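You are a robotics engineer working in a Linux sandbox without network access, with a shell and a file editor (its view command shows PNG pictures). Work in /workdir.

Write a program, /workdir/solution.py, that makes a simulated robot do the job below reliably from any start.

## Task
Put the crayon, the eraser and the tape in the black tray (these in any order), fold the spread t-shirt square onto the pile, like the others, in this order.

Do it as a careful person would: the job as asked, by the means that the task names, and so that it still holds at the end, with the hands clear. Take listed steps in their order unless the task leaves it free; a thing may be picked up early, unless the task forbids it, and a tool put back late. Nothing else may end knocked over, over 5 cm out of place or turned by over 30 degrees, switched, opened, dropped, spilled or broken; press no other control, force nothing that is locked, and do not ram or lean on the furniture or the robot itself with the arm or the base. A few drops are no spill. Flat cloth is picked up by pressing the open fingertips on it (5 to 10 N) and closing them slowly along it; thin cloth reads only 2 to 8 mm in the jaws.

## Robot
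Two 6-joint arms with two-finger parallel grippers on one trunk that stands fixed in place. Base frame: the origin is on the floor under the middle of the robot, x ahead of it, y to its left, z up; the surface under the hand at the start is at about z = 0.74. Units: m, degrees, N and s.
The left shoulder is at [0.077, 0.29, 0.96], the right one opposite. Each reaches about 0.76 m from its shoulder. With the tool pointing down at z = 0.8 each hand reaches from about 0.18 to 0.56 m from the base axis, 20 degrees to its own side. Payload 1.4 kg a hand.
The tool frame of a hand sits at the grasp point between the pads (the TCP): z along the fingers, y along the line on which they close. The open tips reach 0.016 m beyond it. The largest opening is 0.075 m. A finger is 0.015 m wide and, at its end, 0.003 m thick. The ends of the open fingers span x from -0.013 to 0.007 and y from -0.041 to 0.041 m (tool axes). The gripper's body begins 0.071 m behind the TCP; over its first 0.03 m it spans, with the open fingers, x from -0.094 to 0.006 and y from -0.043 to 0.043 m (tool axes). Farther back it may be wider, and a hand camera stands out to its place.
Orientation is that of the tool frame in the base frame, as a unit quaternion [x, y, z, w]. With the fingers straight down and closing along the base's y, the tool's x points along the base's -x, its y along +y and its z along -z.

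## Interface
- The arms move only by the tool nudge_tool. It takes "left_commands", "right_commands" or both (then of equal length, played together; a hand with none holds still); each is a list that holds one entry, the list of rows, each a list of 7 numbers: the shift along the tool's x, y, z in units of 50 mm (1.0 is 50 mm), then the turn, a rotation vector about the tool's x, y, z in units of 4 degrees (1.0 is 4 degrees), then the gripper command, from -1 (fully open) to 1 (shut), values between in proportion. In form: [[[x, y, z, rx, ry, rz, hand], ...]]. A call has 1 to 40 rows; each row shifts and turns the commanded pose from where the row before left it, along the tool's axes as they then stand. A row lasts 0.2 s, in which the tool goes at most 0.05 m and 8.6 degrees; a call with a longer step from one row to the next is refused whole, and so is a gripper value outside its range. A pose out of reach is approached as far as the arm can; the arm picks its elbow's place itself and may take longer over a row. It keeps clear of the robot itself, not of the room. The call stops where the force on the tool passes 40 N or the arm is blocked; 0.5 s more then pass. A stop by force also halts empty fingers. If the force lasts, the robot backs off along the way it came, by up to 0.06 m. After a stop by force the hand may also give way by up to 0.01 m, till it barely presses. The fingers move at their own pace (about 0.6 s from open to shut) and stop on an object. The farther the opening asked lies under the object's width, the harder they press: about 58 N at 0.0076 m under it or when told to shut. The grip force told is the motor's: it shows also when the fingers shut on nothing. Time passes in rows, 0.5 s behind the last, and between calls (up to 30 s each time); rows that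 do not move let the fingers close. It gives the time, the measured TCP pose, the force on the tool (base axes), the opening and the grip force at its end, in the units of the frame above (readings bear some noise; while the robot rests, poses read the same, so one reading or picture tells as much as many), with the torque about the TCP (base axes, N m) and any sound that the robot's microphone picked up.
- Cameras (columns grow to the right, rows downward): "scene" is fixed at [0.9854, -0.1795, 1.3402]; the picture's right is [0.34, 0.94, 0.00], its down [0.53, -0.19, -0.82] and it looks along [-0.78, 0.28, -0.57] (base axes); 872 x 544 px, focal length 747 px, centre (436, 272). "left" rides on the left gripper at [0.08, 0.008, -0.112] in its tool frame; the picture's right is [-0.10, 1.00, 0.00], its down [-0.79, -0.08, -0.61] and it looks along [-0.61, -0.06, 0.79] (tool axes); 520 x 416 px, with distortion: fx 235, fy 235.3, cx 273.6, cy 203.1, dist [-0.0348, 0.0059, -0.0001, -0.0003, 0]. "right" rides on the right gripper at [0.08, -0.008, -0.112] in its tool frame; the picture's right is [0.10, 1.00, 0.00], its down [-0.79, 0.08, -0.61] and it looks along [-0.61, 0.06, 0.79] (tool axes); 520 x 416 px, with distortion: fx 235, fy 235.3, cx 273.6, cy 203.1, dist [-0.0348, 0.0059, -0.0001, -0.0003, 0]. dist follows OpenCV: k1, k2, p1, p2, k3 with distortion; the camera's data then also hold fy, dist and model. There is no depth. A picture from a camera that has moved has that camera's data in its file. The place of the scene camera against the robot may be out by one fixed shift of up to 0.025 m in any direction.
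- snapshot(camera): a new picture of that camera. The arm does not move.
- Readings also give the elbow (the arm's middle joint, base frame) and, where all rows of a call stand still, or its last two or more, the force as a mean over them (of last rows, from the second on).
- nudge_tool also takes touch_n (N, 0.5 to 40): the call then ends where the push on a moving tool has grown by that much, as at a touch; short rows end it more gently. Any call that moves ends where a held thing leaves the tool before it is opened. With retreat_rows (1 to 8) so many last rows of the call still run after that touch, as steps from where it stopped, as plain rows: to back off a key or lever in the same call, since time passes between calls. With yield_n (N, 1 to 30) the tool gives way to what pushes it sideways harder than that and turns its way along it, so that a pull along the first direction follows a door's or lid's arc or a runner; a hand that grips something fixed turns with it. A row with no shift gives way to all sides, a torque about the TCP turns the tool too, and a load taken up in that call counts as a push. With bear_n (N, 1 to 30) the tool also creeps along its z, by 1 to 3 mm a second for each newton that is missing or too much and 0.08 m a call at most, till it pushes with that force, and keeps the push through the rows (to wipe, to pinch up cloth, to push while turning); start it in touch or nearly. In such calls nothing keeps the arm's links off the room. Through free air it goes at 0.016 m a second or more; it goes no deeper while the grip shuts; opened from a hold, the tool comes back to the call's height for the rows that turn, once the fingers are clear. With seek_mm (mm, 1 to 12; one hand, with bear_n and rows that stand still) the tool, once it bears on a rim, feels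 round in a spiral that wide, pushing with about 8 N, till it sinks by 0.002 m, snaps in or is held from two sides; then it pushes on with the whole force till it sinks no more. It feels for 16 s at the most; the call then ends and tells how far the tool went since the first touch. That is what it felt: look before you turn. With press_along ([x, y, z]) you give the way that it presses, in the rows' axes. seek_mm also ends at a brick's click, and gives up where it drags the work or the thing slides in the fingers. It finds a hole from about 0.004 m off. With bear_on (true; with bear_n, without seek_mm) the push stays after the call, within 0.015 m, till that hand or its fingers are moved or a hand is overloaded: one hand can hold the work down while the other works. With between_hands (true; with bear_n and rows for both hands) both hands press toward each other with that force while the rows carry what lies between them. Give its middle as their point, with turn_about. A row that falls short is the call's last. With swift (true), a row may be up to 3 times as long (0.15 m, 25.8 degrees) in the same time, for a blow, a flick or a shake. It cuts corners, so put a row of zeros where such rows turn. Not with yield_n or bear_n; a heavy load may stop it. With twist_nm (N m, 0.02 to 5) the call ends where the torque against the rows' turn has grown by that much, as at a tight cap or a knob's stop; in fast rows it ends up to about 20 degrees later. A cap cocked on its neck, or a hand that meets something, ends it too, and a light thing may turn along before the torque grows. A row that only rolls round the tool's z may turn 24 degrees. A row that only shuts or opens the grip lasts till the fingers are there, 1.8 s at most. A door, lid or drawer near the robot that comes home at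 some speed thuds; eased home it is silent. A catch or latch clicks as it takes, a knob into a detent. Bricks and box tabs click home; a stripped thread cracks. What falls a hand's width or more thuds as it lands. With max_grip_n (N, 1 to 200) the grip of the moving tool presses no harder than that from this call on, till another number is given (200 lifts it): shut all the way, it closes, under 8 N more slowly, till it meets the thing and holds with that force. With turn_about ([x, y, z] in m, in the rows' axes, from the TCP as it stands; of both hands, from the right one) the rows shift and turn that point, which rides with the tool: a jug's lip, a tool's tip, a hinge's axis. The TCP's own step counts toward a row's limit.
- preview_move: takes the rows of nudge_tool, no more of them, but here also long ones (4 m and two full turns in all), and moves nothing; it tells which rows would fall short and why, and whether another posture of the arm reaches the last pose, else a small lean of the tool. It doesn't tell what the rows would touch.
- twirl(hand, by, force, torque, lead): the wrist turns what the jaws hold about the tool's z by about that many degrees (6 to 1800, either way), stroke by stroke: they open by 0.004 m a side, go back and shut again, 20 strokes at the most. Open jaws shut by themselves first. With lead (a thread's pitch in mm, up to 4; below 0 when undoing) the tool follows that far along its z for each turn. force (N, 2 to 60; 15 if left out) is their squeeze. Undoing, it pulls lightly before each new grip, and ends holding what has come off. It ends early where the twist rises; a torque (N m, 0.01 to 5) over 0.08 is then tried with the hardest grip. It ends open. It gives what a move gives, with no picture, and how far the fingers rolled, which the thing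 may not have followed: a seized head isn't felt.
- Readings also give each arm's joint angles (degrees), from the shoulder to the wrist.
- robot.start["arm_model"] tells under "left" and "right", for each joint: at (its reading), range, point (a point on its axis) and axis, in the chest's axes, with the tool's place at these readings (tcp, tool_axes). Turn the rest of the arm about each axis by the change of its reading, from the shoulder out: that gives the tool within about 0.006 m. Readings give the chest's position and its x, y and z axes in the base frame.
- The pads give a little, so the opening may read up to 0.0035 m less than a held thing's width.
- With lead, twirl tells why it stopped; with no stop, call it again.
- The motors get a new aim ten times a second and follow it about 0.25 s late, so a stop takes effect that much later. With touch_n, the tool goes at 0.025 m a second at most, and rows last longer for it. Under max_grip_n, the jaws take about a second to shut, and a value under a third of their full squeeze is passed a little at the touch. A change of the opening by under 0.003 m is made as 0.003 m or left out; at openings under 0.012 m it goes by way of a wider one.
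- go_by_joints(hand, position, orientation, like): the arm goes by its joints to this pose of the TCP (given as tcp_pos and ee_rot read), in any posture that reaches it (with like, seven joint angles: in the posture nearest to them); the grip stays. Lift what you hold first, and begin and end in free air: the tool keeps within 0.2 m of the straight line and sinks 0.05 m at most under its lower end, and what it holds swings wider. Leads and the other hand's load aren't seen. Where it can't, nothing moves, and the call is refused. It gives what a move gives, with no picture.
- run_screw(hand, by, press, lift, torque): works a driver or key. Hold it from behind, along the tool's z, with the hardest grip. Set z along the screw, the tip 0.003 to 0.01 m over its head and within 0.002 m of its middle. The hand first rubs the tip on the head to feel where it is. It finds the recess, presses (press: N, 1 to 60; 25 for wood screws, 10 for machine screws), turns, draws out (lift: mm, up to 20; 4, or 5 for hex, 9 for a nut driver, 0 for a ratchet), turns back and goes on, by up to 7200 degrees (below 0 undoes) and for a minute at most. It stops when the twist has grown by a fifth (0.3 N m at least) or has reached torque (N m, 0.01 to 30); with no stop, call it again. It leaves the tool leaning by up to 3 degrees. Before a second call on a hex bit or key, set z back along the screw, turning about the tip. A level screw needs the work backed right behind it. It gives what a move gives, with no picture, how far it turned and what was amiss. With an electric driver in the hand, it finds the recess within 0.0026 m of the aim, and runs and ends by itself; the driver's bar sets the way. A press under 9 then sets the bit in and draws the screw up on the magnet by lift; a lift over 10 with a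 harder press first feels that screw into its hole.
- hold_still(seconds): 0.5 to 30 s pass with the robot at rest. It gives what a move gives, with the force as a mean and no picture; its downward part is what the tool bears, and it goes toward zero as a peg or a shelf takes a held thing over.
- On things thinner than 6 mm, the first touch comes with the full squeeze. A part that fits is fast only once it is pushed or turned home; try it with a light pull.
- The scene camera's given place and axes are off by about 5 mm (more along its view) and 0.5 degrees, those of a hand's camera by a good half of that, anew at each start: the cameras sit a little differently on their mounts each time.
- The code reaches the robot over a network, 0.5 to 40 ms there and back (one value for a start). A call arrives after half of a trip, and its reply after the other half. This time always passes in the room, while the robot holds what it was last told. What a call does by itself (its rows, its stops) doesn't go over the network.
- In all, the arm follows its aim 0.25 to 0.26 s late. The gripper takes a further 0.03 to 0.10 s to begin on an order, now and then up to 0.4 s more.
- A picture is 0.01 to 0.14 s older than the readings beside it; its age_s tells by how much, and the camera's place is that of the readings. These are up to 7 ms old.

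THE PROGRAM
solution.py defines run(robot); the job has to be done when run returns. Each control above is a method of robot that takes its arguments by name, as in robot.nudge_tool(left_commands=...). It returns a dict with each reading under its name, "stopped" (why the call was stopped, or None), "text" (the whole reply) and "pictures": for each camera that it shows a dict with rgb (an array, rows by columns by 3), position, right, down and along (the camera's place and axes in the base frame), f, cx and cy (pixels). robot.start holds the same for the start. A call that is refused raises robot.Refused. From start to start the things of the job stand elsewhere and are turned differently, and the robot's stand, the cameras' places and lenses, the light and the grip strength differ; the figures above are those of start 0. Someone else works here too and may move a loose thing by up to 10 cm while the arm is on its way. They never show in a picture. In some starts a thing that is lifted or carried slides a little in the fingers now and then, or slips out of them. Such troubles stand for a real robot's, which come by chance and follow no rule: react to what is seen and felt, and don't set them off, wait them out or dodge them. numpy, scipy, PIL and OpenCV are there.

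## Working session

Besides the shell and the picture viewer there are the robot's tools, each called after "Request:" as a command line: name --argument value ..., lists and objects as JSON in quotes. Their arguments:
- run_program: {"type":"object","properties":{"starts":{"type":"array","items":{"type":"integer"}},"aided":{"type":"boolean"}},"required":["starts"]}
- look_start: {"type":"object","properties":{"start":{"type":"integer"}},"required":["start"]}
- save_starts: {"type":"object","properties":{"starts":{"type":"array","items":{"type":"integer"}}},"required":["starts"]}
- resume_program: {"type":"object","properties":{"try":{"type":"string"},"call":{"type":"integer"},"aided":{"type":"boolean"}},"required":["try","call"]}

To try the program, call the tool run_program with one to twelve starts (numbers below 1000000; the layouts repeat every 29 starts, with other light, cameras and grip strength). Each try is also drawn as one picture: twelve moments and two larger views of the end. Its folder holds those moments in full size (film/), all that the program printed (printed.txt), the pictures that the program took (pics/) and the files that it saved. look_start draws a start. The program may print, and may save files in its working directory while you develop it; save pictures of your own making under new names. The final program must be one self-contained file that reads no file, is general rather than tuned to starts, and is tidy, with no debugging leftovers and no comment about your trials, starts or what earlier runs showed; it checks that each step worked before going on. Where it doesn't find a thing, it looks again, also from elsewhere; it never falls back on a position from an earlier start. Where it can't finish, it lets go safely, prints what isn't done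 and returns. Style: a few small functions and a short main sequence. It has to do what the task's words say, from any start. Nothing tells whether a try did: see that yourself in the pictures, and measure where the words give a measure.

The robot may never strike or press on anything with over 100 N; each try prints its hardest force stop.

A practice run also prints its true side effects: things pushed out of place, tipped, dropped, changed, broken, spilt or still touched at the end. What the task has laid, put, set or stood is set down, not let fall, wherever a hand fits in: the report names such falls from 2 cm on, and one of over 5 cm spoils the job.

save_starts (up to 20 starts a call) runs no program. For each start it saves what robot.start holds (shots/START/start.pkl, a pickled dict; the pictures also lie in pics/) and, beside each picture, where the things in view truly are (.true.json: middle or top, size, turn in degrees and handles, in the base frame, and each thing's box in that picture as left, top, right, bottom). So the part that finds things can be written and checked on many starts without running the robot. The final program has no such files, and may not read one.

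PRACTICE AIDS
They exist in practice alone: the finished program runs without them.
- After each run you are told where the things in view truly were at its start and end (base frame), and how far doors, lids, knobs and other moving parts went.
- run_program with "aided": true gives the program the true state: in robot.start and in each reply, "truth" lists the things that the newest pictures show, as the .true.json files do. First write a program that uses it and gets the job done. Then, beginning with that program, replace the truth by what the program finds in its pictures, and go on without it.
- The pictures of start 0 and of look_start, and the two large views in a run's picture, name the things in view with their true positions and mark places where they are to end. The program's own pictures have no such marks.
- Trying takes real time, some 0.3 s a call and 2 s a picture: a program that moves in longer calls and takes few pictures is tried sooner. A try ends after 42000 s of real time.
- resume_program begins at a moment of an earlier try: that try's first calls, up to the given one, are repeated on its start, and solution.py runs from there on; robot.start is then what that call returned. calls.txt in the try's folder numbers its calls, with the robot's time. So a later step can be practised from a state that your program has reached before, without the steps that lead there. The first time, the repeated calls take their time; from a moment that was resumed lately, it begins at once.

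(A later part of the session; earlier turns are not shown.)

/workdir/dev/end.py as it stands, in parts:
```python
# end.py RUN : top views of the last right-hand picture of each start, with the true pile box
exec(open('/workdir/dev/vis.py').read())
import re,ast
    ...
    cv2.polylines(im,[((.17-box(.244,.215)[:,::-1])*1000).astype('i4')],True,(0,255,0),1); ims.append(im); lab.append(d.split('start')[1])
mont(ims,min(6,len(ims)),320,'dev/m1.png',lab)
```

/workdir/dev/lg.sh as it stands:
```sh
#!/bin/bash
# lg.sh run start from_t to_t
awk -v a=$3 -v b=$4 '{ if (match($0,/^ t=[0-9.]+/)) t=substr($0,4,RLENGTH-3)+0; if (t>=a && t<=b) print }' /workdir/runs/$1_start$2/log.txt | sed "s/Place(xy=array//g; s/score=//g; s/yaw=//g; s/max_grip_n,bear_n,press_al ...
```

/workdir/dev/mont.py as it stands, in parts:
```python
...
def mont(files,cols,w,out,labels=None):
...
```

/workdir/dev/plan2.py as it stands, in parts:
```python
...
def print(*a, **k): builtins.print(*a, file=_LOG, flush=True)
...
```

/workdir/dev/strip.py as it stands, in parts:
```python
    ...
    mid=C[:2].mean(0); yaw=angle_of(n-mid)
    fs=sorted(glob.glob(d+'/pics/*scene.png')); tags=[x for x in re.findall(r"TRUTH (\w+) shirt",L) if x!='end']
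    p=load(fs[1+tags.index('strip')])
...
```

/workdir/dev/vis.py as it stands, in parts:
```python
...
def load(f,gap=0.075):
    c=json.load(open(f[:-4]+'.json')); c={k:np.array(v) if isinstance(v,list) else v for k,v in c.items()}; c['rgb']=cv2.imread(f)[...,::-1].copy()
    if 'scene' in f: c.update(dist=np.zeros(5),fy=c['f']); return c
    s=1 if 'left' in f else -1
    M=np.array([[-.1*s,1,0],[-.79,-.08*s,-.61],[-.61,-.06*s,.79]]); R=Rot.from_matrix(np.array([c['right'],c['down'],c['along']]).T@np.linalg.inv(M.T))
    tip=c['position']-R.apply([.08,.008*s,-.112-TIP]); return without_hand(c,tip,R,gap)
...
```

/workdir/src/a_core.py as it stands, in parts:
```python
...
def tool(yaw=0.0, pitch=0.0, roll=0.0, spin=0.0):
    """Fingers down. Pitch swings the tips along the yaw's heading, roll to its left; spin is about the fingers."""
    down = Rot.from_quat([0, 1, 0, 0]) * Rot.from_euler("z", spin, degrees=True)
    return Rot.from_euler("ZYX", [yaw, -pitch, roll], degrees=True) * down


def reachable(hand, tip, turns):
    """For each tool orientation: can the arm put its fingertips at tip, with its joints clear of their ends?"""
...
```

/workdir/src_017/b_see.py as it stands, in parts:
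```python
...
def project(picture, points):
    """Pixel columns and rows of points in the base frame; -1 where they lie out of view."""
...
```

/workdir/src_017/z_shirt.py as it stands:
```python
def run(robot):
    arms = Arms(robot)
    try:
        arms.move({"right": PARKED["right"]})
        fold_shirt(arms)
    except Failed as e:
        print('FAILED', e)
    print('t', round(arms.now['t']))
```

```bash
cd /workdir; ls runs/018_start57/pics | tail -22; grep TRUTH runs/018_start57/log.txt | cut -c1-330; cat dev/mont.py; cat dev/vis.py
```

```text
156_right.json
156_right.png
163_scene.json
163_scene.png
165_scene.json
165_scene.png
167_scene.json
167_scene.png
174_right.json
174_right.png
175_scene.json
175_scene.png
178_right.json
178_right.png
187_right.json
187_right.png
190_right.json
190_right.png
193_right.json
193_right.png
196_scene.json
196_scene.png
   TRUTH pulled shirt {'corners': [[0.182, -0.357, 0.726], [0.56, -0.465, 0.742], [0.555, 0.07, 0.742], [0.177, -0.059, 0.737]], 'neck': [0.665, -0.194, 0.742], 'top_z': 0.794, 'own_corners': [[0.177, -0.059, 0.737], [0.182, -0.357, 0.726], [0.56, -0.465, 0.742], [0.555, 0.07, 0.742]]}
   TRUTH strip shirt {'corners': [[0.661, -0.142, 0.749], [0.672, 0.044, 0.754], [0.21, 0.085, 0.749], [0.188, -0.116, 0.749]], 'neck': [0.672, -0.048, 0.742], 'top_z': 0.764, 'own_corners': [[0.201, 0.009, 0.741], [0.191, -0.052, 0.739], [0.561, 0.006, 0.741], [0.579, -0.102, 0.745]]}
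   TRUTH strip pile [0.382, -0.536, 0.771] -89.0
   TRUTH pushed shirt {'corners': [[0.661, -0.142, 0.749], [0.672, 0.044, 0.754], [0.21, 0.085, 0.749], [0.188, -0.116, 0.749]], 'neck': [0.672, -0.048, 0.742], 'top_z': 0.764, 'own_corners': [[0.201, 0.009, 0.741], [0.191, -0.052, 0.739], [0.561, 0.006, 0.741], [0.579, -0.102, 0.745]]}
   TRUTH pushed pile [0.402, -0.318, 0.771] -92.0
   TRUTH drape shirt {'corners': [[0.461, -0.139, 0.859], [0.498, 0.07, 0.854], [0.409, 0.062, 0.843], [0.381, -0.117, 0.843]], 'neck': [0.45, -0.031, 0.833], 'top_z': 1.071, 'own_corners': [[0.432, 0.02, 0.831], [0.425, -0.091, 0.832], [0.422, -0.025, 0.891], [0.443, -0.044, 0.87]]}
   TRUTH drape shirt {'corners': [[0.551, -0.417, 0.876], [0.567, -0.195, 0.87], [0.475, -0.216, 0.844], [0.469, -0.409, 0.851]], 'neck': [0.53, -0.306, 0.846], 'top_z': 1.07, 'own_corners': [[0.502, -0.258, 0.834], [0.507, -0.373, 0.837], [0.501, -0.307, 0.898], [0.521, -0.308, 0.873]]}
   TRUTH drape shirt {'corners': [[0.271, -0.419, 0.809], [0.481, -0.43, 0.795], [0.47, -0.17, 0.791], [0.269, -0.225, 0.816]], 'neck': [0.493, -0.308, 0.783], 'top_z': 0.819, 'own_corners': [[0.466, -0.258, 0.79], [0.477, -0.378, 0.788], [0.43, -0.309, 0.786], [0.463, -0.299, 0.784]]}
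   TRUTH laid shirt {'corners': [[0.257, -0.414, 0.792], [0.482, -0.431, 0.794], [0.47, -0.17, 0.788], [0.263, -0.225, 0.782]], 'neck': [0.493, -0.309, 0.783], 'top_z': 0.815, 'own_corners': [[0.467, -0.258, 0.789], [0.478, -0.378, 0.788], [0.43, -0.309, 0.786], [0.463, -0.299, 0.784]]}
   TRUTH laid pile [0.402, -0.318, 0.771] -92.0
   TRUTH end shirt {'corners': [[0.302, -0.625, 0.792], [0.527, -0.622, 0.794], [0.487, -0.367, 0.781], [0.291, -0.437, 0.782]], 'neck': [0.528, -0.5, 0.783], 'top_z': 0.817, 'own_corners': [[0.498, -0.452, 0.789], [0.518, -0.57, 0.788], [0.465, -0.505, 0.786], [0.498, -0.493, 0.784]]}
   TRUTH end pile [0.438, -0.516, 0.771] -87.0
import sys,cv2,numpy as np
def mont(files,cols,w,out,labels=None):
    ims=[]
    for i,f in enumerate(files):
        im=cv2.imread(f) if isinstance(f,str) else f
        h=int(im.shape[0]*w/im.shape[1]); im=cv2.resize(im,(w,h),interpolation=cv2.INTER_AREA if w<im.shape[1] else cv2.INTER_CUBIC)
        lab=labels[i] if labels else (f.split('/')[-1] if isinstance(f,str) else str(i))
        cv2.putText(im,lab,(3,14),0,0.5,(0,255,255),1)
        ims.append(im)
    H=max(i.shape[0] for i in ims)
    ims=[cv2.copyMakeBorder(i,0,H-i.shape[0],0,0,0) for i in ims]
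    while len(ims)%cols: ims.append(np.zeros_like(ims[0]))
    cv2.imwrite(out,np.vstack([np.hstack(ims[i:i+cols]) for i in range(0,len(ims),cols)]))
if __name__=='__main__':
    mont(sys.argv[4:],int(sys.argv[2]),int(sys.argv[3]),sys.argv[1])
import os,json,glob,sys; sys.path.insert(0,'/workdir/dev')
from mont import mont
os.chdir('/tmp')
for _f in ('a_core','b_see','c_items','d_shirt'):
    if os.path.exists(f'/workdir/src/{_f}.py'): exec(open(f'/workdir/src/{_f}.py').read())
os.chdir('/workdir')
def load(f,gap=0.075):
    c=json.load(open(f[:-4]+'.json')); c={k:np.array(v) if isinstance(v,list) else v for k,v in c.items()}; c['rgb']=cv2.imread(f)[...,::-1].copy()
    if 'scene' in f: c.update(dist=np.zeros(5),fy=c['f']); return c
    s=1 if 'left' in f else -1
    M=np.array([[-.1*s,1,0],[-.79,-.08*s,-.61],[-.61,-.06*s,.79]]); R=Rot.from_matrix(np.array([c['right'],c['down'],c['along']]).T@np.linalg.inv(M.T))
    tip=c['position']-R.apply([.08,.008*s,-.112-TIP]); return without_hand(c,tip,R,gap)
def show(pic,shape,place,half=0.06,size=240):
    g=np.linspace(half,-half,size); rgb=top_view(pic,place.xy,0,g,g,shape.z); m=(shape.colour(rgb)*rgb.any(-1)*255).astype('u1'); im=np.hstack([rgb[...,::-1],np.dstack([m]*3)]).copy()
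    for o in shape.outlines:
        p=((half-turned(o,place.yaw)[:,::-1])/(2*half)*size).astype('i4'); cv2.polylines(im,[p,p+[size,0]],True,(0,255,0),1)
    return im
```

```bash
cd /workdir; python3 dev/end.py 018; nproc; pip list 2>/dev/null | head -40; which gcc g++ cc clang
```

```text
30 nearL,nearR,farL,farR [[-130, 83], [-113, -119], [78, 123], [109, -94]] neck [103, 1] own [[72, 99], [74, -78], [28, 12], [49, -25]] top 0.822
31 nearL,nearR,farL,farR [[-118, 82], [-117, -102], [96, 112], [95, -132]] neck [117, -12] own [[79, 60], [87, -70], [72, -26], [68, -16]] top 0.82
32 nearL,nearR,farL,farR [[-111, 91], [-115, -108], [100, 116], [101, -125]] neck [115, -34] own [[101, 32], [102, -79], [44, -14], [76, 7]] top 0.818
36 nearL,nearR,farL,farR [[-102, 98], [-109, -104], [121, 116], [118, -91]] neck [110, -31] own [[125, 96], [121, -75], [14, 5], [88, 18]] top 0.823
37 nearL,nearR,farL,farR [[-132, 90], [-139, -86], [84, 121], [93, -96]] neck [105, 0] own [[77, 25], [66, -65], [26, -4], [68, -4]] top 0.825
41 nearL,nearR,farL,farR [[-112, 80], [-132, -107], [101, 103], [64, -139]] neck [100, -44] own [[113, 61], [86, -94], [25, -3], [90, 7]] top 0.823
44 nearL,nearR,farL,farR [[-110, 88], [-103, -103], [100, 124], [113, -108]] neck [118, -15] own [[96, 75], [111, -58], [43, -2], [83, -5]] top 0.817
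45 nearL,nearR,farL,farR [[-111, 104], [-127, -86], [108, 123], [96, -102]] neck [116, -27] own [[84, 41], [75, -69], [29, 1], [91, 8]] top 0.82
56 nearL,nearR,farL,farR [[-113, 100], [-127, -96], [98, 118], [96, -99]] neck [116, -1] own [[82, 36], [69, -84], [44, -26], [64, -18]] top 0.832
57 nearL,nearR,farL,farR [[-142, 88], [-142, -101], [63, 150], [84, -110]] neck [91, 12] own [[63, 62], [78, -57], [28, 10], [60, 21]] top 0.815
2which: no gcc in (/usr/local/sbin:/usr/local/bin:/usr/sbin:/usr/bin:/sbin:/bin)
which: no g++ in (/usr/local/sbin:/usr/local/bin:/usr/sbin:/usr/bin:/sbin:/bin)
which: no cc in (/usr/local/sbin:/usr/local/bin:/usr/sbin:/usr/bin:/sbin:/bin)
which: no clang in (/usr/local/sbin:/usr/local/bin:/usr/sbin:/usr/bin:/sbin:/bin)
```

```bash
cd /workdir; cat > dev/hang.py <<'E'
# hang.py RUN starts... : crops of the scene pictures around the hanging shirt (3 drape moments)
exec(open('/workdir/dev/vis.py').read())
import re,ast
ims=[];lab=[]
for s in sys.argv[2:]:
    d=f'runs/{sys.argv[1]}_start{s}'
    L=[l for l in open(d+'/log.txt') if 'TRUTH' in l and ' shirt ' in l]
    F=sorted(glob.glob(d+'/pics/*scene.png')); F=F[len(F)-len(L):]
    for l,f in zip(L,F):
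        if 'drape' not in l: continue
        t=ast.literal_eval(l[l.index('{'):]); c=np.mean(t['corners'],0); c[2]=(t['top_z']+min(q[2] for q in t['corners']))/2
        pic=load(f); u,v=project(pic,c[None]); dist=np.linalg.norm(c-pic['position']); r=int(.19/dist*pic['f'])
        im=cv2.getRectSubPix(pic['rgb'][...,::-1].copy(),(2*r,2*r),(float(u[0]),float(v[0]))); ims.append(im); lab.append(s)
mont(ims,6,300,'dev/m1.png',lab)
E
python3 dev/hang.py 018 57 41 32 36 45 56 30 44
```

```text
(no output)
```

View /workdir/dev/m1.png

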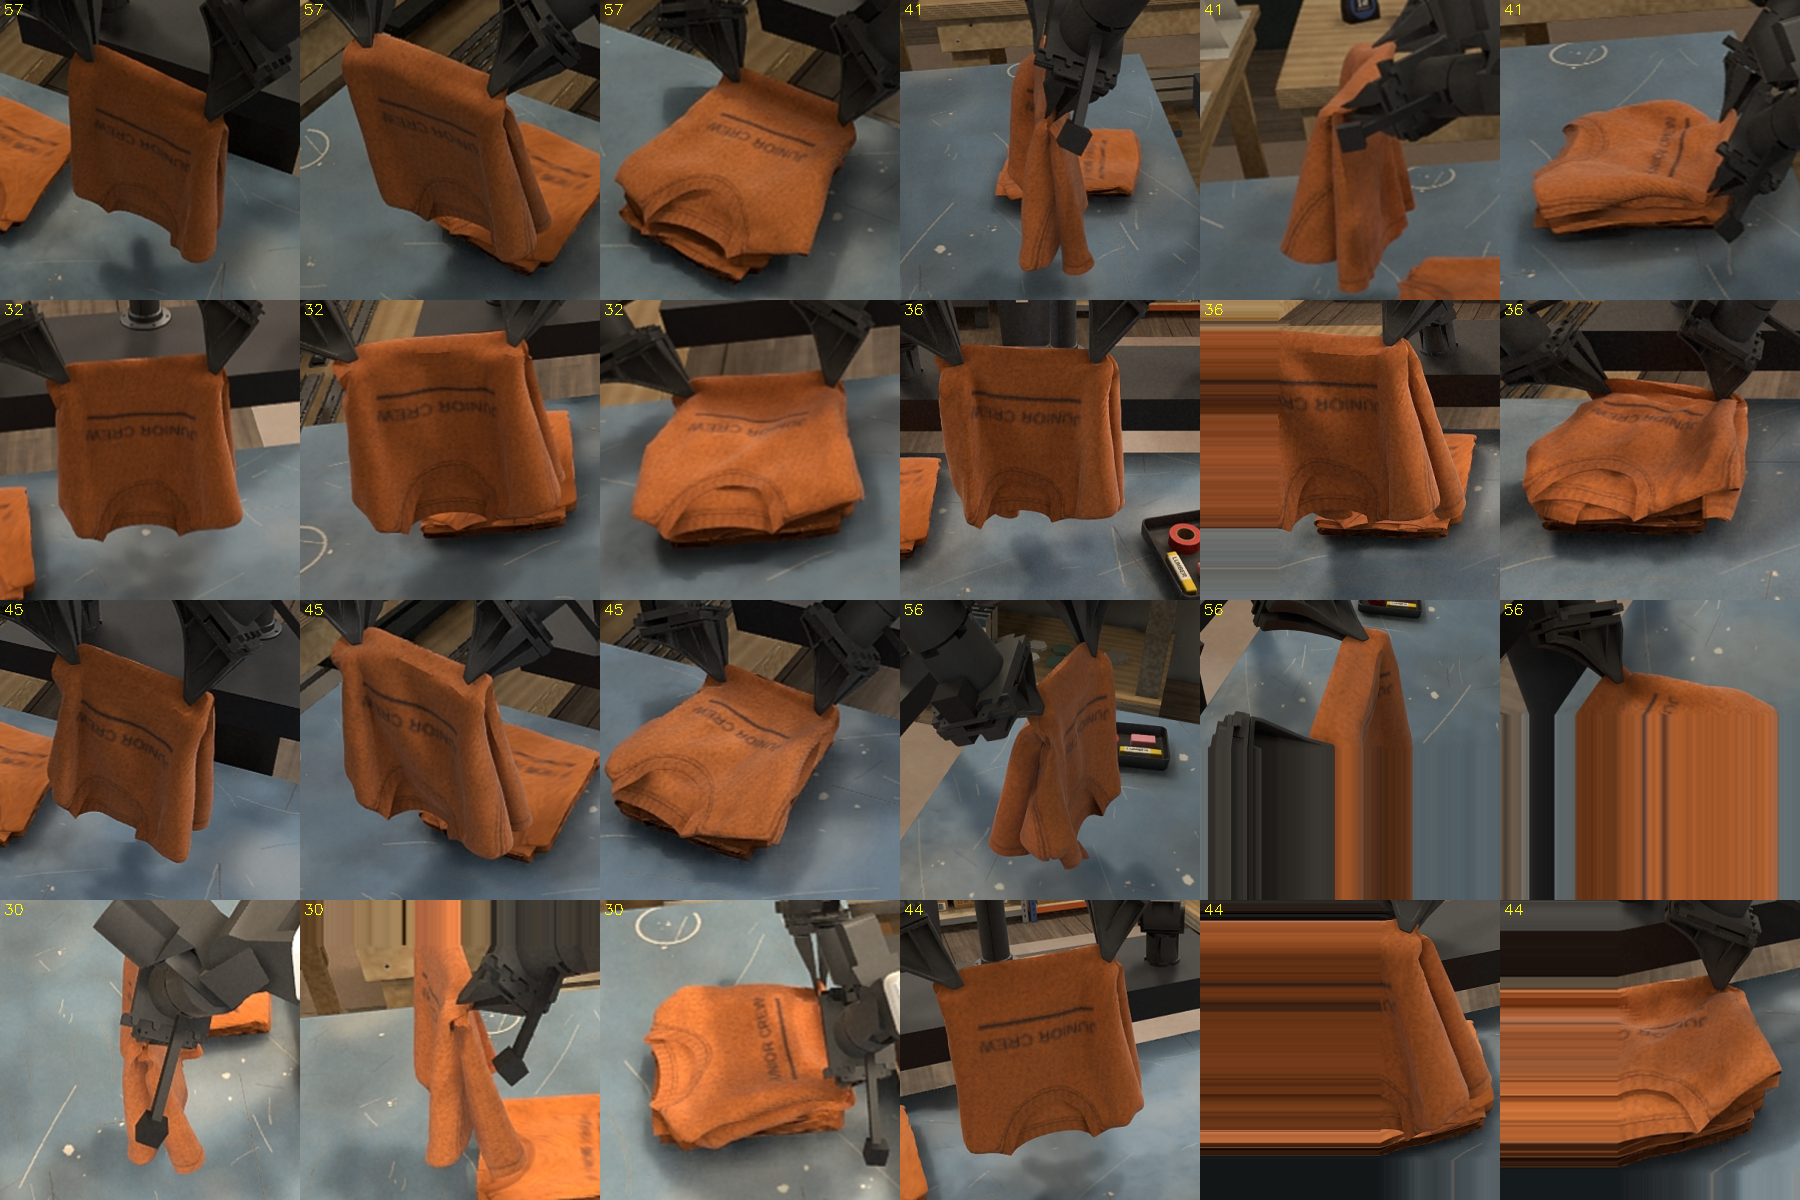

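```bash
cd /workdir; cat > dev/hang2.py <<'E'
import re,ast,sys,glob,numpy as np
for d in sorted(glob.glob(f'/workdir/runs/{sys.argv[1]}_start*'),key=lambda d:int(d.split('start')[1])):
    tips={};out=[]
    for l in open(d+'/log.txt'):
        m=re.match(r" t=\S+ (\w) n=\d+ tip=\[(.*?)\]",l)
        if m: tips[m[1]]=np.array(m[2].split(),float)
        if 'TRUTH drape' in l:
            t=ast.literal_eval(l[l.index('{'):]); mid=(tips['l']+tips['r'])/2; e=(tips['l']-tips['r']); span=np.linalg.norm(e[:2]); dz=e[2]; e=np.r_[e[:2]/span,0]
            v=lambda p:((np.array(p)-mid)@e*1000).round().astype(int)
            C=v(t['corners']); H=v(t['own_corners'])
            out.append(f"dz{dz*1000:4.0f} sp{span*1000:4.0f} neck{v(t['neck']):4d} hem{H[0]:4d},{H[1]:4d} L{C.max():4d} R{C.min():5d}")
            if len(out)==2: out[-1]+=f" @({tips['l'][0]:.2f},{tips['l'][1]:.2f})"
    if out: print(d.split('start')[1],' | '.join(out))
E
python3 dev/hang2.py 018; cat > /tmp/p.py <<'E'
exec(open('/workdir/dev/vis.py').read())
for x in (.42,.46,.5,.54):
  for y in (-.2,-.235):
    s=''
    for roll in (-30,-38,-46,-54):
      p=next((p for p in range(0,90,2) if reachable('left',np.array([x,y,1.056]),tool(0,p,roll,90))[0]),None); s+=f' roll{roll}:{p}'
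    s+=' | right'
    for roll in (8,20,30):
      p=next((p for p in range(0,90,2) if reachable('right',np.array([x,y-.155,1.056]),tool(0,p,roll,90))[0]),None); s+=f' roll{roll}:{p}'
    print(x,y,s)
E
python3 /tmp/p.py
```

```text
30 dz  -2 sp 165 neck  -3 hem  92, -64 L 111 R  -96 | dz   6 sp 166 neck   3 hem  90, -63 L 110 R  -92 @(0.45,-0.23) | dz  -3 sp 160 neck   8 hem 107, -71 L 130 R -106
31 dz  -2 sp 169 neck  -5 hem  69, -61 L 102 R -124 | dz   4 sp 166 neck  -3 hem  74, -59 L 112 R -130 @(0.50,-0.23) | dz   9 sp 166 neck  -1 hem  71, -59 L 111 R -123
32 dz  -0 sp 174 neck -15 hem  50, -55 L 110 R  -96 | dz   1 sp 174 neck -26 hem  46, -62 L 108 R -103 @(0.50,-0.23) | dz   7 sp 169 neck -11 hem  55, -56 L 140 R -102
36 dz  -2 sp 151 neck -22 hem  90, -53 L 122 R  -76 | dz   3 sp 153 neck -22 hem  94, -53 L 129 R  -88 @(0.45,-0.23) | dz   3 sp 146 neck  -6 hem 120, -50 L 142 R  -92
37 dz   2 sp 155 neck  -1 hem  22, -49 L  87 R -103 | dz  11 sp 154 neck  14 hem  36, -42 L 119 R  -96 @(0.54,-0.23) | dz  -2 sp 149 neck  -3 hem  22, -67 L 119 R  -97
41 dz   1 sp 159 neck -12 hem  67, -57 L 105 R -100 | dz  -1 sp 158 neck -26 hem  64, -65 L  91 R -113 @(0.53,-0.27) | dz   9 sp 153 neck -19 hem  86, -70 L 128 R -111
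44 dz   4 sp 163 neck  -3 hem  78, -38 L 123 R -103 | dz  -1 sp 158 neck -17 hem  74, -49 L 118 R -109 @(0.45,-0.24) | dz  10 sp 157 neck   2 hem  91, -42 L 141 R  -92
45 dz   3 sp 142 neck -27 hem  44, -64 L  99 R -107 | dz   5 sp 141 neck -31 hem  44, -68 L  98 R -103 @(0.50,-0.24) | dz   9 sp 133 neck -26 hem  42, -67 L 123 R  -85
56 dz  -1 sp 162 neck   7 hem  45, -77 L 100 R -104 | dz   5 sp 160 neck  11 hem  47, -83 L 109 R -107 @(0.54,-0.23) | dz   5 sp 155 neck   3 hem  39, -80 L 123 R  -98
57 dz   5 sp 164 neck   6 hem  55, -57 L 111 R -101 | dz   0 sp 160 neck  -1 hem  48, -67 L 108 R -113 @(0.50,-0.23) | dz  -1 sp 152 neck   2 hem  52, -68 L 140 R -120
0.42 -0.2  roll-30:46 roll-38:36 roll-46:26 roll-54:16 | right roll8:16 roll20:18 roll30:24
0.42 -0.235  roll-30:56 roll-38:46 roll-46:36 roll-54:26 | right roll8:18 roll20:22 roll30:28
0.46 -0.2  roll-30:52 roll-38:44 roll-46:34 roll-54:26 | right roll8:18 roll20:20 roll30:24
0.46 -0.235  roll-30:62 roll-38:52 roll-46:44 roll-54:36 | right roll8:18 roll20:24 roll30:28
0.5 -0.2  roll-30:58 roll-38:50 roll-46:42 roll-54:36 | right roll8:20 roll20:22 roll30:26
0.5 -0.235  roll-30:68 roll-38:60 roll-46:52 roll-54:46 | right roll8:22 roll20:26 roll30:30
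0.54 -0.2  roll-30:66 roll-38:58 roll-46:52 roll-54:46 | right roll8:24 roll20:26 roll30:30
0.54 -0.235  roll-30:76 roll-38:68 roll-46:62 roll-54:56 | right roll8:26 roll20:30 roll30:34
```

```bash
cd /workdir; cat > dev/inset.py <<'E'
import re,ast,sys,glob,numpy as np
rows=[]
for run in sys.argv[1:]:
  for d in sorted(glob.glob(f'/workdir/runs/{run}_start*'),key=lambda d:int(d.split('start')[1])):
    tips={};pin={};ops={};strip=None;dr=[]
    for l in open(d+'/log.txt'):
        m=re.match(r" t=\S+ (\w) n=\d+ tip=\[(.*?)\].* op=(\S+)",l)
        if m:
            tips[m[1]]=np.array(m[2].split(),float)
            if strip and not dr and 'max_grip_n,bear_n' in l: pin[m[1]]=tips[m[1]]; ops[m[1]]=float(m[3])
        if 'TRUTH pushed shirt' in l: strip=ast.literal_eval(l[l.index('{'):])
        if 'TRUTH drape' in l: dr.append((ast.literal_eval(l[l.index('{'):]),dict(tips)))
    if len(dr)<3: continue
    C=np.array(strip['corners'])[:,:2]; C=C[np.argsort(C[:,0])]; near=C[:2][np.argsort(-C[:2,1])]; far=C[2:][np.argsort(-C[2:,1])]
    ax=far.mean(0)-near.mean(0); ax/=np.linalg.norm(ax); e=np.array([-ax[1],ax[0]])
    ins=[s*((near[i]+far[i])/2-pin[h][:2])@e*1000 for i,(h,s) in enumerate((('l',1),('r',-1)))]
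    t,tp=dr[-1]; e2=(tp['l']-tp['r'])[:2]; e2/=np.linalg.norm(e2); V=np.array(t['corners'])[:,:2]
    over=[((V-tp['l'][:2])@e2).max()*1000,-((V-tp['r'][:2])@e2).min()*1000]
    print(run,d.split('start')[1].ljust(3),f"w near{(near[0]-near[1])@e*1000:4.0f} far{(far[0]-far[1])@e*1000:4.0f} neck{(np.array(strip['neck'][:2])-far.mean(0))@e*1000:4.0f} skew{(pin['l']-pin['r'])[:2]@ax*1000:4.0f} | inset L{ins[0]:4.0f} R{ins[1]:4.0f} | flare L{over[0]-ins[0]:4.0f} R{over[1]-ins[1]:4.0f} | neck{(np.array(t['neck'])-(tp['l']+tp['r'])/2)[:2]@e2*1000:4.0f} op {ops['l']} {ops['r']} top {t['top_z']}")
E
python3 dev/inset.py 016 017 018
```

```text
Traceback (most recent call last):
  File "/workdir/dev/inset.py", line 14, in <module>
    C=np.array(strip['corners'])[:,:2]; C=C[np.argsort(C[:,0])]; near=C[:2][np.argsort(-C[:2,1])]; far=C[2:][np.argsort(-C[2:,1])]
               ~~~~~^^^^^^^^^^^
TypeError: 'NoneType' object is not subscriptable
```

```bash
cd /workdir; sed -i "s/if len(dr)<3: continue/if len(dr)<3 or not strip: continue/; s/if 'TRUTH pushed shirt' in l:/if 'TRUTH pushed shirt' in l or 'TRUTH strip shirt' in l:/" dev/inset.py; python3 dev/inset.py 016 017 018
```

```text
017 3   w near 208 far 143 neck -11 skew  -2 | inset L  47 R  24 | flare L  21 R  20 | neck  11 op 0.0057 0.0055 top 0.833
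017 9   w near 209 far 187 neck  36 skew  -5 | inset L  40 R  25 | flare L  21 R   6 | neck  27 op 0.0066 0.0059 top 0.83
017 14  w near 212 far 159 neck   5 skew   7 | inset L  41 R  15 | flare L   0 R  17 | neck  29 op 0.0067 0.0059 top 0.835
017 19  w near 202 far 154 neck -17 skew   4 | inset L  30 R   7 | flare L  15 R  21 | neck   2 op 0.0045 0.0057 top 0.831
017 20  w near 210 far 160 neck   5 skew   5 | inset L  40 R   7 | flare L   6 R  24 | neck  27 op 0.0053 0.0057 top 0.829
017 26  w near 189 far 159 neck  -5 skew  -4 | inset L  45 R  21 | flare L  27 R   8 | neck  24 op 0.006 0.0052 top 0.822
017 28  w near 211 far 206 neck  44 skew   1 | inset L  30 R  39 | flare L   2 R  17 | neck  33 op 0.0065 0.0043 top 0.823
018 30  w near 213 far 187 neck   1 skew   4 | inset L  28 R  29 | flare L  22 R  -4 | neck   8 op 0.0059 0.0053 top 0.827
018 31  w near 206 far 182 neck  -1 skew   9 | inset L  23 R  31 | flare L   5 R   9 | neck  -1 op 0.0068 0.0054 top 0.825
018 32  w near 197 far 164 neck -22 skew  -1 | inset L  28 R   9 | flare L  27 R   9 | neck -11 op 0.0053 0.0053 top 0.823
018 36  w near 213 far 162 neck -20 skew   0 | inset L  44 R  19 | flare L  25 R  -0 | neck  -6 op 0.0051 0.0058 top 0.827
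018 37  w near 186 far 168 neck  -9 skew  -3 | inset L  30 R  15 | flare L  14 R   8 | neck  -3 op 0.0062 0.0054 top 0.831
018 41  w near 214 far 186 neck   3 skew   1 | inset L  31 R  28 | flare L  21 R   7 | neck -19 op 0.0055 0.006 top 0.825
018 44  w near 216 far 187 neck  -1 skew -23 | inset L  33 R  33 | flare L  29 R -19 | neck   2 op 0.0055 0.0055 top 0.824
018 45  w near 179 far 160 neck -24 skew  -0 | inset L  47 R   3 | flare L  10 R  16 | neck -26 op 0.006 0.0048 top 0.822
018 56  w near 188 far 183 neck  -1 skew   3 | inset L  34 R  10 | flare L  11 R  11 | neck   3 op 0.0059 0.0052 top 0.834
018 57  w near 202 far 186 neck   1 skew   3 | inset L  26 R  26 | flare L  37 R  18 | neck   2 op 0.0059 0.0056 top 0.819
```

```bash
cd /workdir; head -c 600 dev/ids.py; echo; cat src/z_shirt.py; cat dev/t10.py; cat dev/mock.py; cat dev/strip.py; grep -o 'w=[0-9]*' runs/018_start57/log.txt | tail -1; dev/lg.sh 018 57 108 200 150 | grep -v TRUTH
```

```text
IDS = {(0.985, -0.179, 1.34): 0, (0.601, 0.437, 1.587): 1, (1.275, -0.018, 1.758): 2, (0.956, 0.253, 1.546): 3, (0.758, -0.378, 1.458): 4, (0.982, -0.307, 1.335): 5, (1.238, -0.257, 1.665): 6, (0.873, 0.306, 1.381): 7, (0.879, -0.343, 1.445): 8, (1.296, 0.366, 1.549): 9, (1.014, 0.16, 1.344): 10, (1.02, 0.014, 1.313): 11, (1.025, -0.299, 1.305): 12, (0.687, 0.443, 1.548): 13, (0.978, 0.103, 1.515): 14, (0.869, -0.004, 1.555): 15, (1.068, -0.122, 1.353): 16, (0.88, -0.061, 1.37): 17, (0.827, -0.434, 1.373): 18, (0.86, -0.276, 1.534): 19, (0.885, 0.063, 1.541): 20, (0.906, -0.044, 1.479): 21, (0
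# ---------------------------------------------------------------- the job

PARKED = {"left": (np.array([0.33, 0.25, 0.97]), tool(), OPEN), "right": (np.array([0.33, -0.45, 0.97]), tool(-20), OPEN)}


def clear_hands(arms):
    """Lowers what the hands still hold, lets go of it and draws them up and back."""
    holding = [hand for hand in BOTH if arms.gap[hand] < arms.opening(hand) - 0.001]
    if holding:
        arms.move({hand: (at(arms.tip(hand), TABLE + 0.012), arms.aim[hand][1]) for hand in holding},
                  step=0.02, touch_n=12)
        let_go(arms, holding)
    arms.move({hand: (at(arms.tip(hand), PARKED[hand][0][2]), arms.aim[hand][1]) for hand in BOTH}, PARKED)


def run(robot):
    arms = Arms(robot)
    steps = [
             (fold_shirt, "folding the t-shirt neatly onto the pile")]
    try:
        arms.move({"right": PARKED["right"]})
        while steps:
            steps[0][0](arms)
            steps.pop(0)
    except (Failed, robot.Refused) as trouble:
        print(f"Not done: {'; '.join(words for _, words in steps)} ({trouble})")
    clear_hands(arms)
    truth(arms, 'end')  # DEV
import sys; sys.path.insert(0,'/workdir/dev')
from mock import *
CLS={14:(.244,-.12),24:(.194,-.07),9:(.294,-.22),12:(.244,-.27)}
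for n,(hx,cy) in CLS.items():
    g={}; exec(open('/workdir/solution.py').read(),g); m=Mock(n); P=g['Place']
    def search(arms,hand,name,shape,yaws,lookouts,least,**k):
        arms.move({hand:g['facing'](hand,g['at'](lookouts[0],.74),.22)}); arms.look(hand)
        return P(np.array([hx+.025,cy+.1]) if name!='pile' else np.array([hx+.138,cy-.316]),0,1)
    g['search']=search; g['fit']=lambda pic,sh,near,*a,**k:P(near,np.median(a[1]),1); g['without_hand']=lambda *a:None; g['is_neat']=lambda *a:True
    m.st['left_opening']=.075
    pin=g['pinch']; g['pinch']=lambda a,h,xy,t,gap,th:pin(a,h,xy,t,gap,.001)
    g['run'](m); print(n,m.calls)
import pickle, json, sys, glob, numpy as np
from scipy.spatial.transform import Rotation as Rot
class Mock:
    class Refused(Exception): pass
    def __init__(s, n):
        s.start = pickle.load(open(f'/workdir/shots/{n}/start.pkl', 'rb')); s.st = {k: v for k, v in s.start.items()}
        T = {}
        for f in glob.glob(f'/workdir/shots/{n}/pics/*.true.json'):
            for t in json.load(open(f))['things']: T[t['name']] = t
        s.start['truth'] = list(T.values()); s.T = T; s.calls = 0; s.t = 0
    def nudge_tool(s, left_commands=None, right_commands=None, **kw):
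        s.calls += 1
        for h, c in (('left', left_commands), ('right', right_commands)):
            if c is None: continue
            assert 1 <= len(c[0]) <= 40
            p, R = np.array(s.st[h + '_tcp_pos']), Rot.from_quat(s.st[h + '_ee_rot'])
            for r in c[0]:
                assert np.linalg.norm(r[:3]) <= 1.0001 and np.linalg.norm(r[3:6]) * 4 <= 8.6 and -1 <= r[6] <= 1, r
                p = p + R.apply(np.array(r[:3]) * 0.05); R = R * Rot.from_rotvec(np.array(r[3:6]) * 4, degrees=True)
            s.st[h + '_tcp_pos'] = list(p); s.st[h + '_ee_rot'] = list(R.as_quat()); s.st[h + '_opening'] = max(0.003, (1 - r[6]) * 0.0375); n = len(c[0])
        s.t += n * 0.2 + 0.5; s.st.update(t=s.t, stopped=None, text='')
        return dict(s.st)
    def hold_still(s, seconds):
        s.t += seconds; s.st.update(t=s.t); return dict(s.st)
    def snapshot(s, camera):
        t = dict(s.T['orange t-shirt'])
        if s.calls > 11 or "R" in sys.argv: t.update(corners=[[0.651, -0.261, 0.751], [0.671, -0.064, 0.748], [0.222, 0.023, 0.748], [0.182, -0.2, 0.745]])
        return dict(s.st, truth=[t], pictures=s.start['pictures'])
if __name__ == '__main__':
    for n in [int(a) for a in sys.argv[1:] if a != "R"]:
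        g = {}; exec(open('/workdir/solution.py').read(), g); m = Mock(n); g['run'](m); print(n, 'calls', m.calls, 't', round(m.t), open('log.txt').read().count('NO POSE'))
import sys; sys.path.insert(0,'/workdir/dev')
from vis import *
import re,ast
ims=[];lab=[]
for d in sorted(glob.glob(f'runs/{sys.argv[1]}_start*'),key=lambda d:int(d.split('start')[1])):
    L=open(d+'/log.txt').read(); s=re.search(r"TRUTH strip shirt (.*)",L)
    if not s: continue
    t=ast.literal_eval(s[1]); n=np.array(t['neck'][:2]); C=np.array(t['corners'])[:,:2]; C=C[np.argsort(C[:,0])]
    mid=C[:2].mean(0); yaw=angle_of(n-mid)
    fs=sorted(glob.glob(d+'/pics/*scene.png')); tags=[x for x in re.findall(r"TRUTH (\w+) shirt",L) if x!='end']
    p=load(fs[1+tags.index('strip')])
    a=np.arange(.54,-.04,-.0015); b=np.arange(.16,-.16,-.0015); rgb=top_view(p,mid,yaw,a,b,.75); im=rgb[...,::-1].copy(); m=CLOTH(rgb)
    px=lambda q:(int((.16-turned(q-mid,-yaw)[1])/.0015),int((.54-turned(q-mid,-yaw)[0])/.0015))
    for q in (n,*C): cv2.circle(im,px(q),3,(255,255,255),-1)
    for v in (-.1075,0,.1075): cv2.line(im,(int((.16-v)/.0015),0),(int((.16-v)/.0015),999),(0,255,0),1)
    out=[]
    for u in (.04,.14,.245,.34,.42):
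        r=m[np.abs(a-u).argmin()]; k=len(b)//2; l=k; 
        while l>0 and r[l-1:l+1].any(): l-=1
        while k<len(b)-1 and r[k:k+2].any(): k+=1
        out.append('%d/%d=%d'%(b[l]*1000,b[k]*1000,(b[l]-b[k])*1000-3))
    print(d.split('start')[1],*out); ims.append(im); lab.append(d.split('start')[1])
mont(ims,min(6,len(ims)),214,'dev/m1.png',lab)
w=3035
 t=110.8 l n=5 tip=[ 0.265 -0.1336 0.7483] err=[ 1. -1.6 5.3] F=[-0.1, 0.8, 8.6] op=0.0482 gf=1.0 
 t=113.1 l n=5 tip=[ 0.264 -0.1331 0.7488] err=[-1. 0.5 0.5] F=[-0.7, 4.0, 8.2] op=0.0036 gf=48.6 B
 t=114.4 l n=4 tip=[ 0.2086 -0.112 0.781 ] err=[ 0.6 3.8 -7. ] F=[2.2, -4.2, -2.1] op=0.0035 gf=48.0 
 t=117.0 r n=10 tip=[ 0.5908 -0.1128 0.8346] err=[ 2.9 -0.8 3.2] F=[-3.7, -0.7, 1.7] op=0.075 gf=0.1 
search shoulder [ 0.6286 -0.112 ] ([ 0.6046, -0.104 ]), 4.0, 0.9092)
 t=120.1 r n=7 tip=[ 0.623 -0.1063 0.7459] err=[ 2.5 -2.7 2.9] F=[4.8, 1.9, 0.6] op=0.0327 gf=0.1 
 t=122.7 r n=5 tip=[ 0.6283 -0.1041 0.7409] err=[ 7.8 -0.4 -2.1] F=[-7.3, -1.9, 8.2] op=0.0027 gf=51.0 B
offsets {'left': 0.0018, 'right': -0.0061}
 t=125.7 l n=12 tip=[0.2201 0.0254 1.1137] err=[-0.2 -2.8 -1.1] F=[-1.7, 1.1, -3.5] op=0.0035 gf=47.8 
 t=125.7 r n=12 tip=[ 0.629 -0.0103 1.102 ] err=[ -9.6 -0.5 -12.6] F=[5.4, 3.7, 2.2] op=0.0027 gf=51.3 
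 t=128.3 l n=10 tip=[ 0.209 -0.1081 0.9308] err=[ 0.8 -1.8 1. ] F=[-0.1, 1.3, 1.5] op=0.0035 gf=48.1 
 t=128.3 r n=10 tip=[ 0.6269 -0.1454 0.9336] err=[ 0.5 -1.2 4.1] F=[-8.8, -1.5, -2.5] op=0.0027 gf=50.8 
 t=131.3 l n=12 tip=[0.2278 0.064 0.761 ] err=[ 3.8 -4. 1.7] F=[0.2, 0.0, 0.7] op=0.0035 gf=47.3 
 t=131.3 r n=12 tip=[0.6446 0.0282 0.7555] err=[ 2.4 -1.8 3.1] F=[-6.1, -4.4, 2.2] op=0.0027 gf=50.8 
 t=133.0 l n=1 tip=[0.2256 0.0657 0.7601] err=[-2.1 1.7 -0.9] F=[1.8, -0.5, -0.5] op=0.0285 gf=0.0 
 t=133.0 r n=1 tip=[0.6442 0.0278 0.7559] err=[ 1.9 -2.2 3.6] F=[-0.9, -0.2, 0.6] op=0.0287 gf=0.0 
 t=134.2 l n=3 tip=[0.2309 0.087 0.8225] err=[-5.9 3.7 -2.4] F=[-0.1, -1.2, -1.8] op=0.0285 gf=0.1 
 t=134.2 r n=3 tip=[0.6153 0.0231 0.8082] err=[ 1.9 -2.4 -1.4] F=[0.2, 0.2, -2.2] op=0.0287 gf=0.0 
 t=135.5 l n=4 tip=[0.224 0.0684 0.9525] err=[-0. 0.4 2.5] F=[-1.7, 3.1, -1.5] op=0.0749 gf=0.0 
 t=139.0 r n=15 tip=[ 0.3262 -0.5395 0.9644] err=[2.2 2.5 4.4] F=[-2.8, 2.6, -2.0] op=0.0747 gf=0.1 
search pile [ 0.324 -0.542] ([ 0.37 , -0.524]), -3.0, 0.8006)
 t=143.2 r n=12 tip=[ 0.3633 -0.6636 0.8351] err=[ 0.5 -3.3 4.1] F=[2.7, -2.6, 0.7] op=0.0747 gf=0.1 
home in pile ([ 0.37 , -0.524]), -3.0, 0.8006) ([ 0.378, -0.522]), 2.0, 0.8268)
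 t=145.9 r n=5 tip=[ 0.3827 -0.658 0.7835] err=[-0.1 0.4 -1.5] F=[0.7, -0.6, 1.2] op=0.0747 gf=0.0 
 t=148.5 r n=6 tip=[ 0.3832 -0.6588 0.747 ] err=[ 0.4 -0.3 12. ] F=[-2.2, 0.8, 1.0] op=0.0747 gf=0.1 touch_n
 NOTE stopped in row 6 (right hand): the force on the tool changed by as much as was asked; the commanded pose now lies on the row's line, as far alon
 t=149.6 r n=2 tip=[ 0.3832 -0.6587 0.7469] err=[ 0.5 -0.3 11.9] F=[0.6, 0.3, 1.8] op=0.0746 gf=0.1 touch_n
 NOTE stopped in row 2 (right hand): the force on the tool changed by as much as was asked; the commanded pose now lies on the row's line, as far alon
 t=153.5 r n=17 tip=[ 0.3774 -0.4375 0.7592] err=[-0.6 -0.5 1.3] F=[-2.6, 0.8, 1.0] op=0.0747 gf=0.2 
 t=154.4 r n=2 tip=[ 0.3775 -0.4376 0.8254] err=[-0.5 -0.6 -2.5] F=[-0.6, 0.2, -1.6] op=0.0747 gf=0.1 
 t=155.1 r n=1 tip=[ 0.3773 -0.4451 0.8305] err=[-0.1 -0.6 -0.5] F=[-2.5, 0.6, 0.1] op=0.0747 gf=0.1 
home in pile ([ 0.3774, -0.308 ]), 0, 0) ([ 0.3954, -0.308 ]), 1.0, 0.7896)
 t=159.7 l n=14 tip=[0.4409 0.0355 0.8066] err=[ 1. -0.3 6.6] F=[0.3, -0.6, 1.5] op=0.0749 gf=0.1 
 t=159.7 r n=14 tip=[ 0.4285 -0.1105 0.8037] err=[ 1.7 -1.9 3.7] F=[-0.3, 0.2, 0.5] op=0.0747 gf=0.2 
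edge left [0.4425 0.0632] ([0.4545, 0.0632]), -5.1910, 0.9739)
edge right [ 0.4244 -0.136 ] ([ 0.4084, -0.128 ]), -5.1910, 0.9189)
 t=163.2 l n=5 tip=[0.4381 0.0402 0.7494] err=[-2.6 -4.2 6.4] F=[-0.7, 2.7, 15.0] op=0.06 gf=0.1 
 t=166.3 l n=5 tip=[0.4415 0.0379 0.7502] err=[ 3.4 -2.3 0.8] F=[1.6, 0.2, 10.0] op=0.0059 gf=46.7 B
 t=167.9 r n=5 tip=[ 0.4276 -0.1093 0.7475] err=[0.8 0.3 4.5] F=[0.3, 0.6, 2.8] op=0.0601 gf=0.0 
 t=171.0 r n=5 tip=[ 0.4285 -0.1037 0.7436] err=[1.7 5.8 0.6] F=[-2.7, -1.2, 8.1] op=0.0056 gf=47.3 B
 t=173.6 l n=10 tip=[0.4407 0.0467 1.0513] err=[-0.3 -0.6 -4.7] F=[3.5, -3.4, 1.8] op=0.0058 gf=46.6 
 t=173.6 r n=10 tip=[ 0.425 -0.1165 1.0466] err=[-1.5 -4. -9.4] F=[0.5, 1.7, -3.9] op=0.0054 gf=46.7 
 t=176.3 l n=10 tip=[ 0.5008 -0.226 1.0545] err=[-3.2 -0.2 -1.5] F=[-0.8, 0.8, -1.2] op=0.0056 gf=45.1 
 t=176.3 r n=10 tip=[ 0.5065 -0.3855 1.0541] err=[-0.3 0.9 -1.9] F=[-1.1, 2.0, 1.8] op=0.0052 gf=44.9 
 t=180.1 l n=16 tip=[ 0.2807 -0.2338 0.8054] err=[ 1.7 -4. 4.4] F=[1.0, -2.5, 1.6] op=0.0056 gf=45.1 
 t=180.1 r n=16 tip=[ 0.2807 -0.386 0.8065] err=[-1.1 4.3 5.5] F=[-1.1, 3.1, 1.7] op=0.0051 gf=44.8 
 t=181.4 l n=1 tip=[ 0.2801 -0.2288 0.8006] err=[-0.6 4.9 -4.8] F=[-1.0, 1.5, 0.9] op=0.0306 gf=0.0 
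 t=181.4 r n=1 tip=[ 0.2803 -0.3893 0.8038] err=[-0.4 -3.3 -2.7] F=[0.2, 2.0, 0.1] op=0.0301 gf=0.0 
 t=182.5 l n=3 tip=[ 0.2624 -0.2036 0.8538] err=[ 0.3 1. -2.9] F=[2.3, -4.5, -2.0] op=0.0306 gf=0.0 
 t=182.5 r n=3 tip=[ 0.2614 -0.405 0.8628] err=[ 1.5 -4.9 -4.8] F=[0.4, -0.4, -0.8] op=0.0301 gf=0.0 
 t=185.8 l n=14 tip=[0.2254 0.0708 0.9432] err=[ 1.4 2.8 -6.8] F=[2.2, -2.7, 1.5] op=0.0746 gf=0.1 
 t=188.6 r n=11 tip=[ 0.3547 -0.3092 0.9897] err=[-0.7 -1.1 -0.3] F=[-2.9, -0.1, -1.8] op=0.075 gf=0.0 
neat [0.232 0.258] 0.7879 [-0.146 -0.126]
 t=192.5 r n=12 tip=[ 0.3932 -0.1535 0.855 ] err=[0.5 0.1 4. ] F=[1.1, 1.6, 1.3] op=0.075 gf=0.0 
home in pile ([ 0.3954, -0.308 ]), 1.0, 0.7896) ([ 0.3894, -0.306 ]), 11.0, 0.8442)
 t=195.4 r n=6 tip=[ 0.3598 -0.1552 0.7871] err=[-0.2 -0.8 2.1] F=[0.2, -0.3, 0.8] op=0.075 gf=0.0 
 t=198.1 r n=6 tip=[ 0.3605 -0.1548 0.7446] err=[ 0.6 -0.4 9.6] F=[1.1, 0.2, 1.6] op=0.0749 gf=0.0 touch_n
 NOTE stopped in row 6 (right hand): the force on the tool changed by as much as was asked; the commanded pose now lies on the row's line, as far alon
 t=199.1 r n=1 tip=[ 0.3607 -0.1551 0.7446] err=[ 0.8 -0.8 9.6] F=[0.2, 1.2, 1.8] op=0.0749 gf=0.0 touch_n
 NOTE stopped in row 1 (right hand): the force on the tool changed by as much as was asked; the commanded pose now lies on the row's line, as far alon
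```

```bash
cd /workdir; cat > dev/pile.py <<'E'
import re,ast,sys,glob,numpy as np
for run in sys.argv[1:]:
  for d in sorted(glob.glob(f'/workdir/runs/{run}_start*'),key=lambda d:int(d.split('start')[1])):
    tips={};P={};est=[];out='';dr=None;last=None;strokes=[]
    for l in open(d+'/log.txt'):
        m=re.match(r" t=\S+ (\w) n=(\d+) tip=\[(.*?)\]",l)
        if m:
            tips[m[1]]=np.array(m[3].split(),float)
            if m[1]=='r' and int(m[2])>5 and tips['r'][2]<.775 and 'touch' not in l and 'strip' in P and last and 'touch' in last: strokes.append(tips['r'])
            last=l
        m=re.match(r"home in pile .*Place\(xy=array\(\[(.*?)\]\), yaw=(.*?),",l)
        if m: est.append(np.r_[np.array(m[1].split(','),float),float(m[2])])
        m=re.match(r"   TRUTH (\w+) pile (\[.*\]) (.*)",l)
        if m and m[1] not in P: P[m[1]]=np.r_[ast.literal_eval(m[2])[:2],float(m[3])+90]; P[m[1]+'n']=len(est)
        if 'TRUTH drape' in l: dr=dict(tips)
        if 'TRUTH laid shirt' in l: laid=ast.literal_eval(l[l.index('{'):])
    if 'laid' not in P or 'end' not in P or 'strip' not in P or 'pushed' not in P: print(d[-2:],list(P)); continue
    f=lambda v:'(%3.0f,%3.0f,%2.0f)'%(v[0]*1000,v[1]*1000,v[2]); C=np.array(laid['corners']); C=C[np.argsort(C[:,0])]; hx=(dr['l'][0]+dr['r'][0])/2
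    print(d.split('start')[1],'est err home',f(est[0]-P['strip']),'pushed',f(est[P['pushedn']-1]-P['pushed']),'laid',f(est[P['laidn']]-P['laid']),'end',f(est[-1]-P['end']),'| moved out',f(P['pushed']-P['strip']),'back',f(P['end']-P['laid']),'| tip-pile',[((s-np.r_[P[k][:2],0])[:2]*1000).round().tolist() for s,k in zip(strokes,('pushed','end'))],'near-hand %.0f neck-hand %.0f'%((C[:2,0].mean()-hx)*1000,(laid['neck'][0]-hx)*1000))
E
python3 dev/pile.py 018
```

```text
30 est err home (-13, -2, 5) pushed (-11,  1, 5) laid ( -7, 11,14) end ( -5,  7,12) | moved out ( 12,173,-5) back ( 20,-174, 0) | tip-pile [[-27.0, -126.0], [-25.0, 131.0]] near-hand -11 neck-hand 215
31 est err home (  6, -8,-4) pushed ( 13, -6,-2) laid (-17, -2, 1) end (-15, -3, 0) | moved out (  3,179, 2) back ( 27,-175, 1) | tip-pile [[1.0, -131.0], [-43.0, 119.0]] near-hand -17 neck-hand 217
32 est err home (  6,-16, 0) pushed (  5,-12,-1) laid (  3, 10, 3) end (  3,  7, 3) | moved out (  3, 85,-1) back (  4,-97, 1) | tip-pile [[3.0, -137.0], [1.0, 128.0]] near-hand -7 neck-hand 221
36 est err home (  6,-22, 0) pushed ( 11,-10, 1) laid (  7, 24, 3) end ( 14, 10, 1) | moved out ( -4,234,-1) back (  3,-250,-1) | tip-pile [[7.0, -138.0], [4.0, 125.0]] near-hand -11 neck-hand 205
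37 est err home (-13,  4, 1) pushed (-10,  3, 0) laid (-14,  3, 4) end (-17, -0, 3) | moved out ( 12,173, 0) back ( 17,-163, 1) | tip-pile [[-26.0, -125.0], [-29.0, 125.0]] near-hand -14 neck-hand 227
41 est err home ( -4,-10, 1) pushed ( -2,-20,-2) laid (  8, -2, 2) end ( 11, -5, 1) | moved out ( 27,278,-10) back ( -7,-280, 9) | tip-pile [[-30.0, -132.0], [15.0, 121.0]] near-hand -13 neck-hand 201
44 est err home (  7,-14, 1) pushed (  6,-10,-1) laid ( 16, 24, 7) end ( 16, 14, 4) | moved out (  0, 86,-1) back ( 11,-102, 0) | tip-pile [[6.0, -140.0], [6.0, 132.0]] near-hand -8 neck-hand 217
45 est err home ( -2, -2, 0) pushed (  1,  1, 1) laid (  1,  5, 2) end (  2,  2, 3) | moved out ( 11,225,-1) back (  9,-220, 1) | tip-pile [[-13.0, -127.0], [-6.0, 125.0]] near-hand -7 neck-hand 228
47 ['end', 'endn']
51 []
56 est err home ( -2, -2, 0) pushed (  1, -1, 0) laid ( -7,  3, 0) end ( -8,  1,-1) | moved out (  5,125, 0) back (  6,-121, 0) | tip-pile [[-7.0, -128.0], [-14.0, 125.0]] near-hand -10 neck-hand 226
57 est err home ( -4, 14, 1) pushed ( -7, 10, 3) laid (-13, 12,13) end (-11, 13, 9) | moved out ( 20,218,-3) back ( 36,-198, 5) | tip-pile [[-25.0, -120.0], [-49.0, 124.0]] near-hand -21 neck-hand 212
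```

```bash
cd /workdir; python3 dev/strip.py 018; grep -h '^edge' runs/018_start{32,36,45}/log.txt | sed 's/Place(xy=array//' | cut -c1-110
```

```text
30 105/-47=150 101/-108=207 93/-107=198 92/-105=195 90/-102=190
31 110/-92=199 107/-87=192 101/-93=192 93/-90=181 95/-89=181
32 101/-98=196 101/-99=198 102/-101=201 99/-98=195 101/-84=183
36 96/-114=208 96/-111=205 95/-110=202 92/-101=190 0/0=-3
37 89/-105=192 89/-104=190 90/-104=192 53/-110=160 90/-111=199
41 105/-98=201 110/-96=204 108/-95=201 99/-99=196 93/-102=193
44 113/-102=213 108/-99=205 102/-95=195 98/-92=187 0/0=-3
45 72/-110=180 75/-114=187 75/-120=193 24/-119=141 77/-114=189
56 110/-93=201 104/-99=201 99/-111=208 96/-111=205 96/-95=189
57 101/-99=198 98/-98=193 96/-99=193 92/-101=190 87/-99=184
edge left [0.4484 0.0666] ([0.4084, 0.0686]), yaw=-6.150639827941038, score=0.8358144282649059)
edge right [ 0.4269 -0.1323] ([ 0.4669, -0.1423]), yaw=-6.150639827941038, score=0.9179614048684231)
edge left [0.4335 0.0613] ([0.4355, 0.0493]), yaw=-4.643310710572291, score=0.7058438318462658)
edge right [ 0.4173 -0.138 ] ([ 0.4193, -0.132 ]), yaw=-4.643310710572291, score=0.9629822058763134)
edge left [0.4444 0.0536] ([0.4604, 0.0416]), yaw=-2.4562857235819795, score=0.9621707012504339)
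edge right [ 0.4359 -0.1462] ([ 0.4619, -0.1322]), yaw=-2.4562857235819795, score=0.9314620755205562)
```

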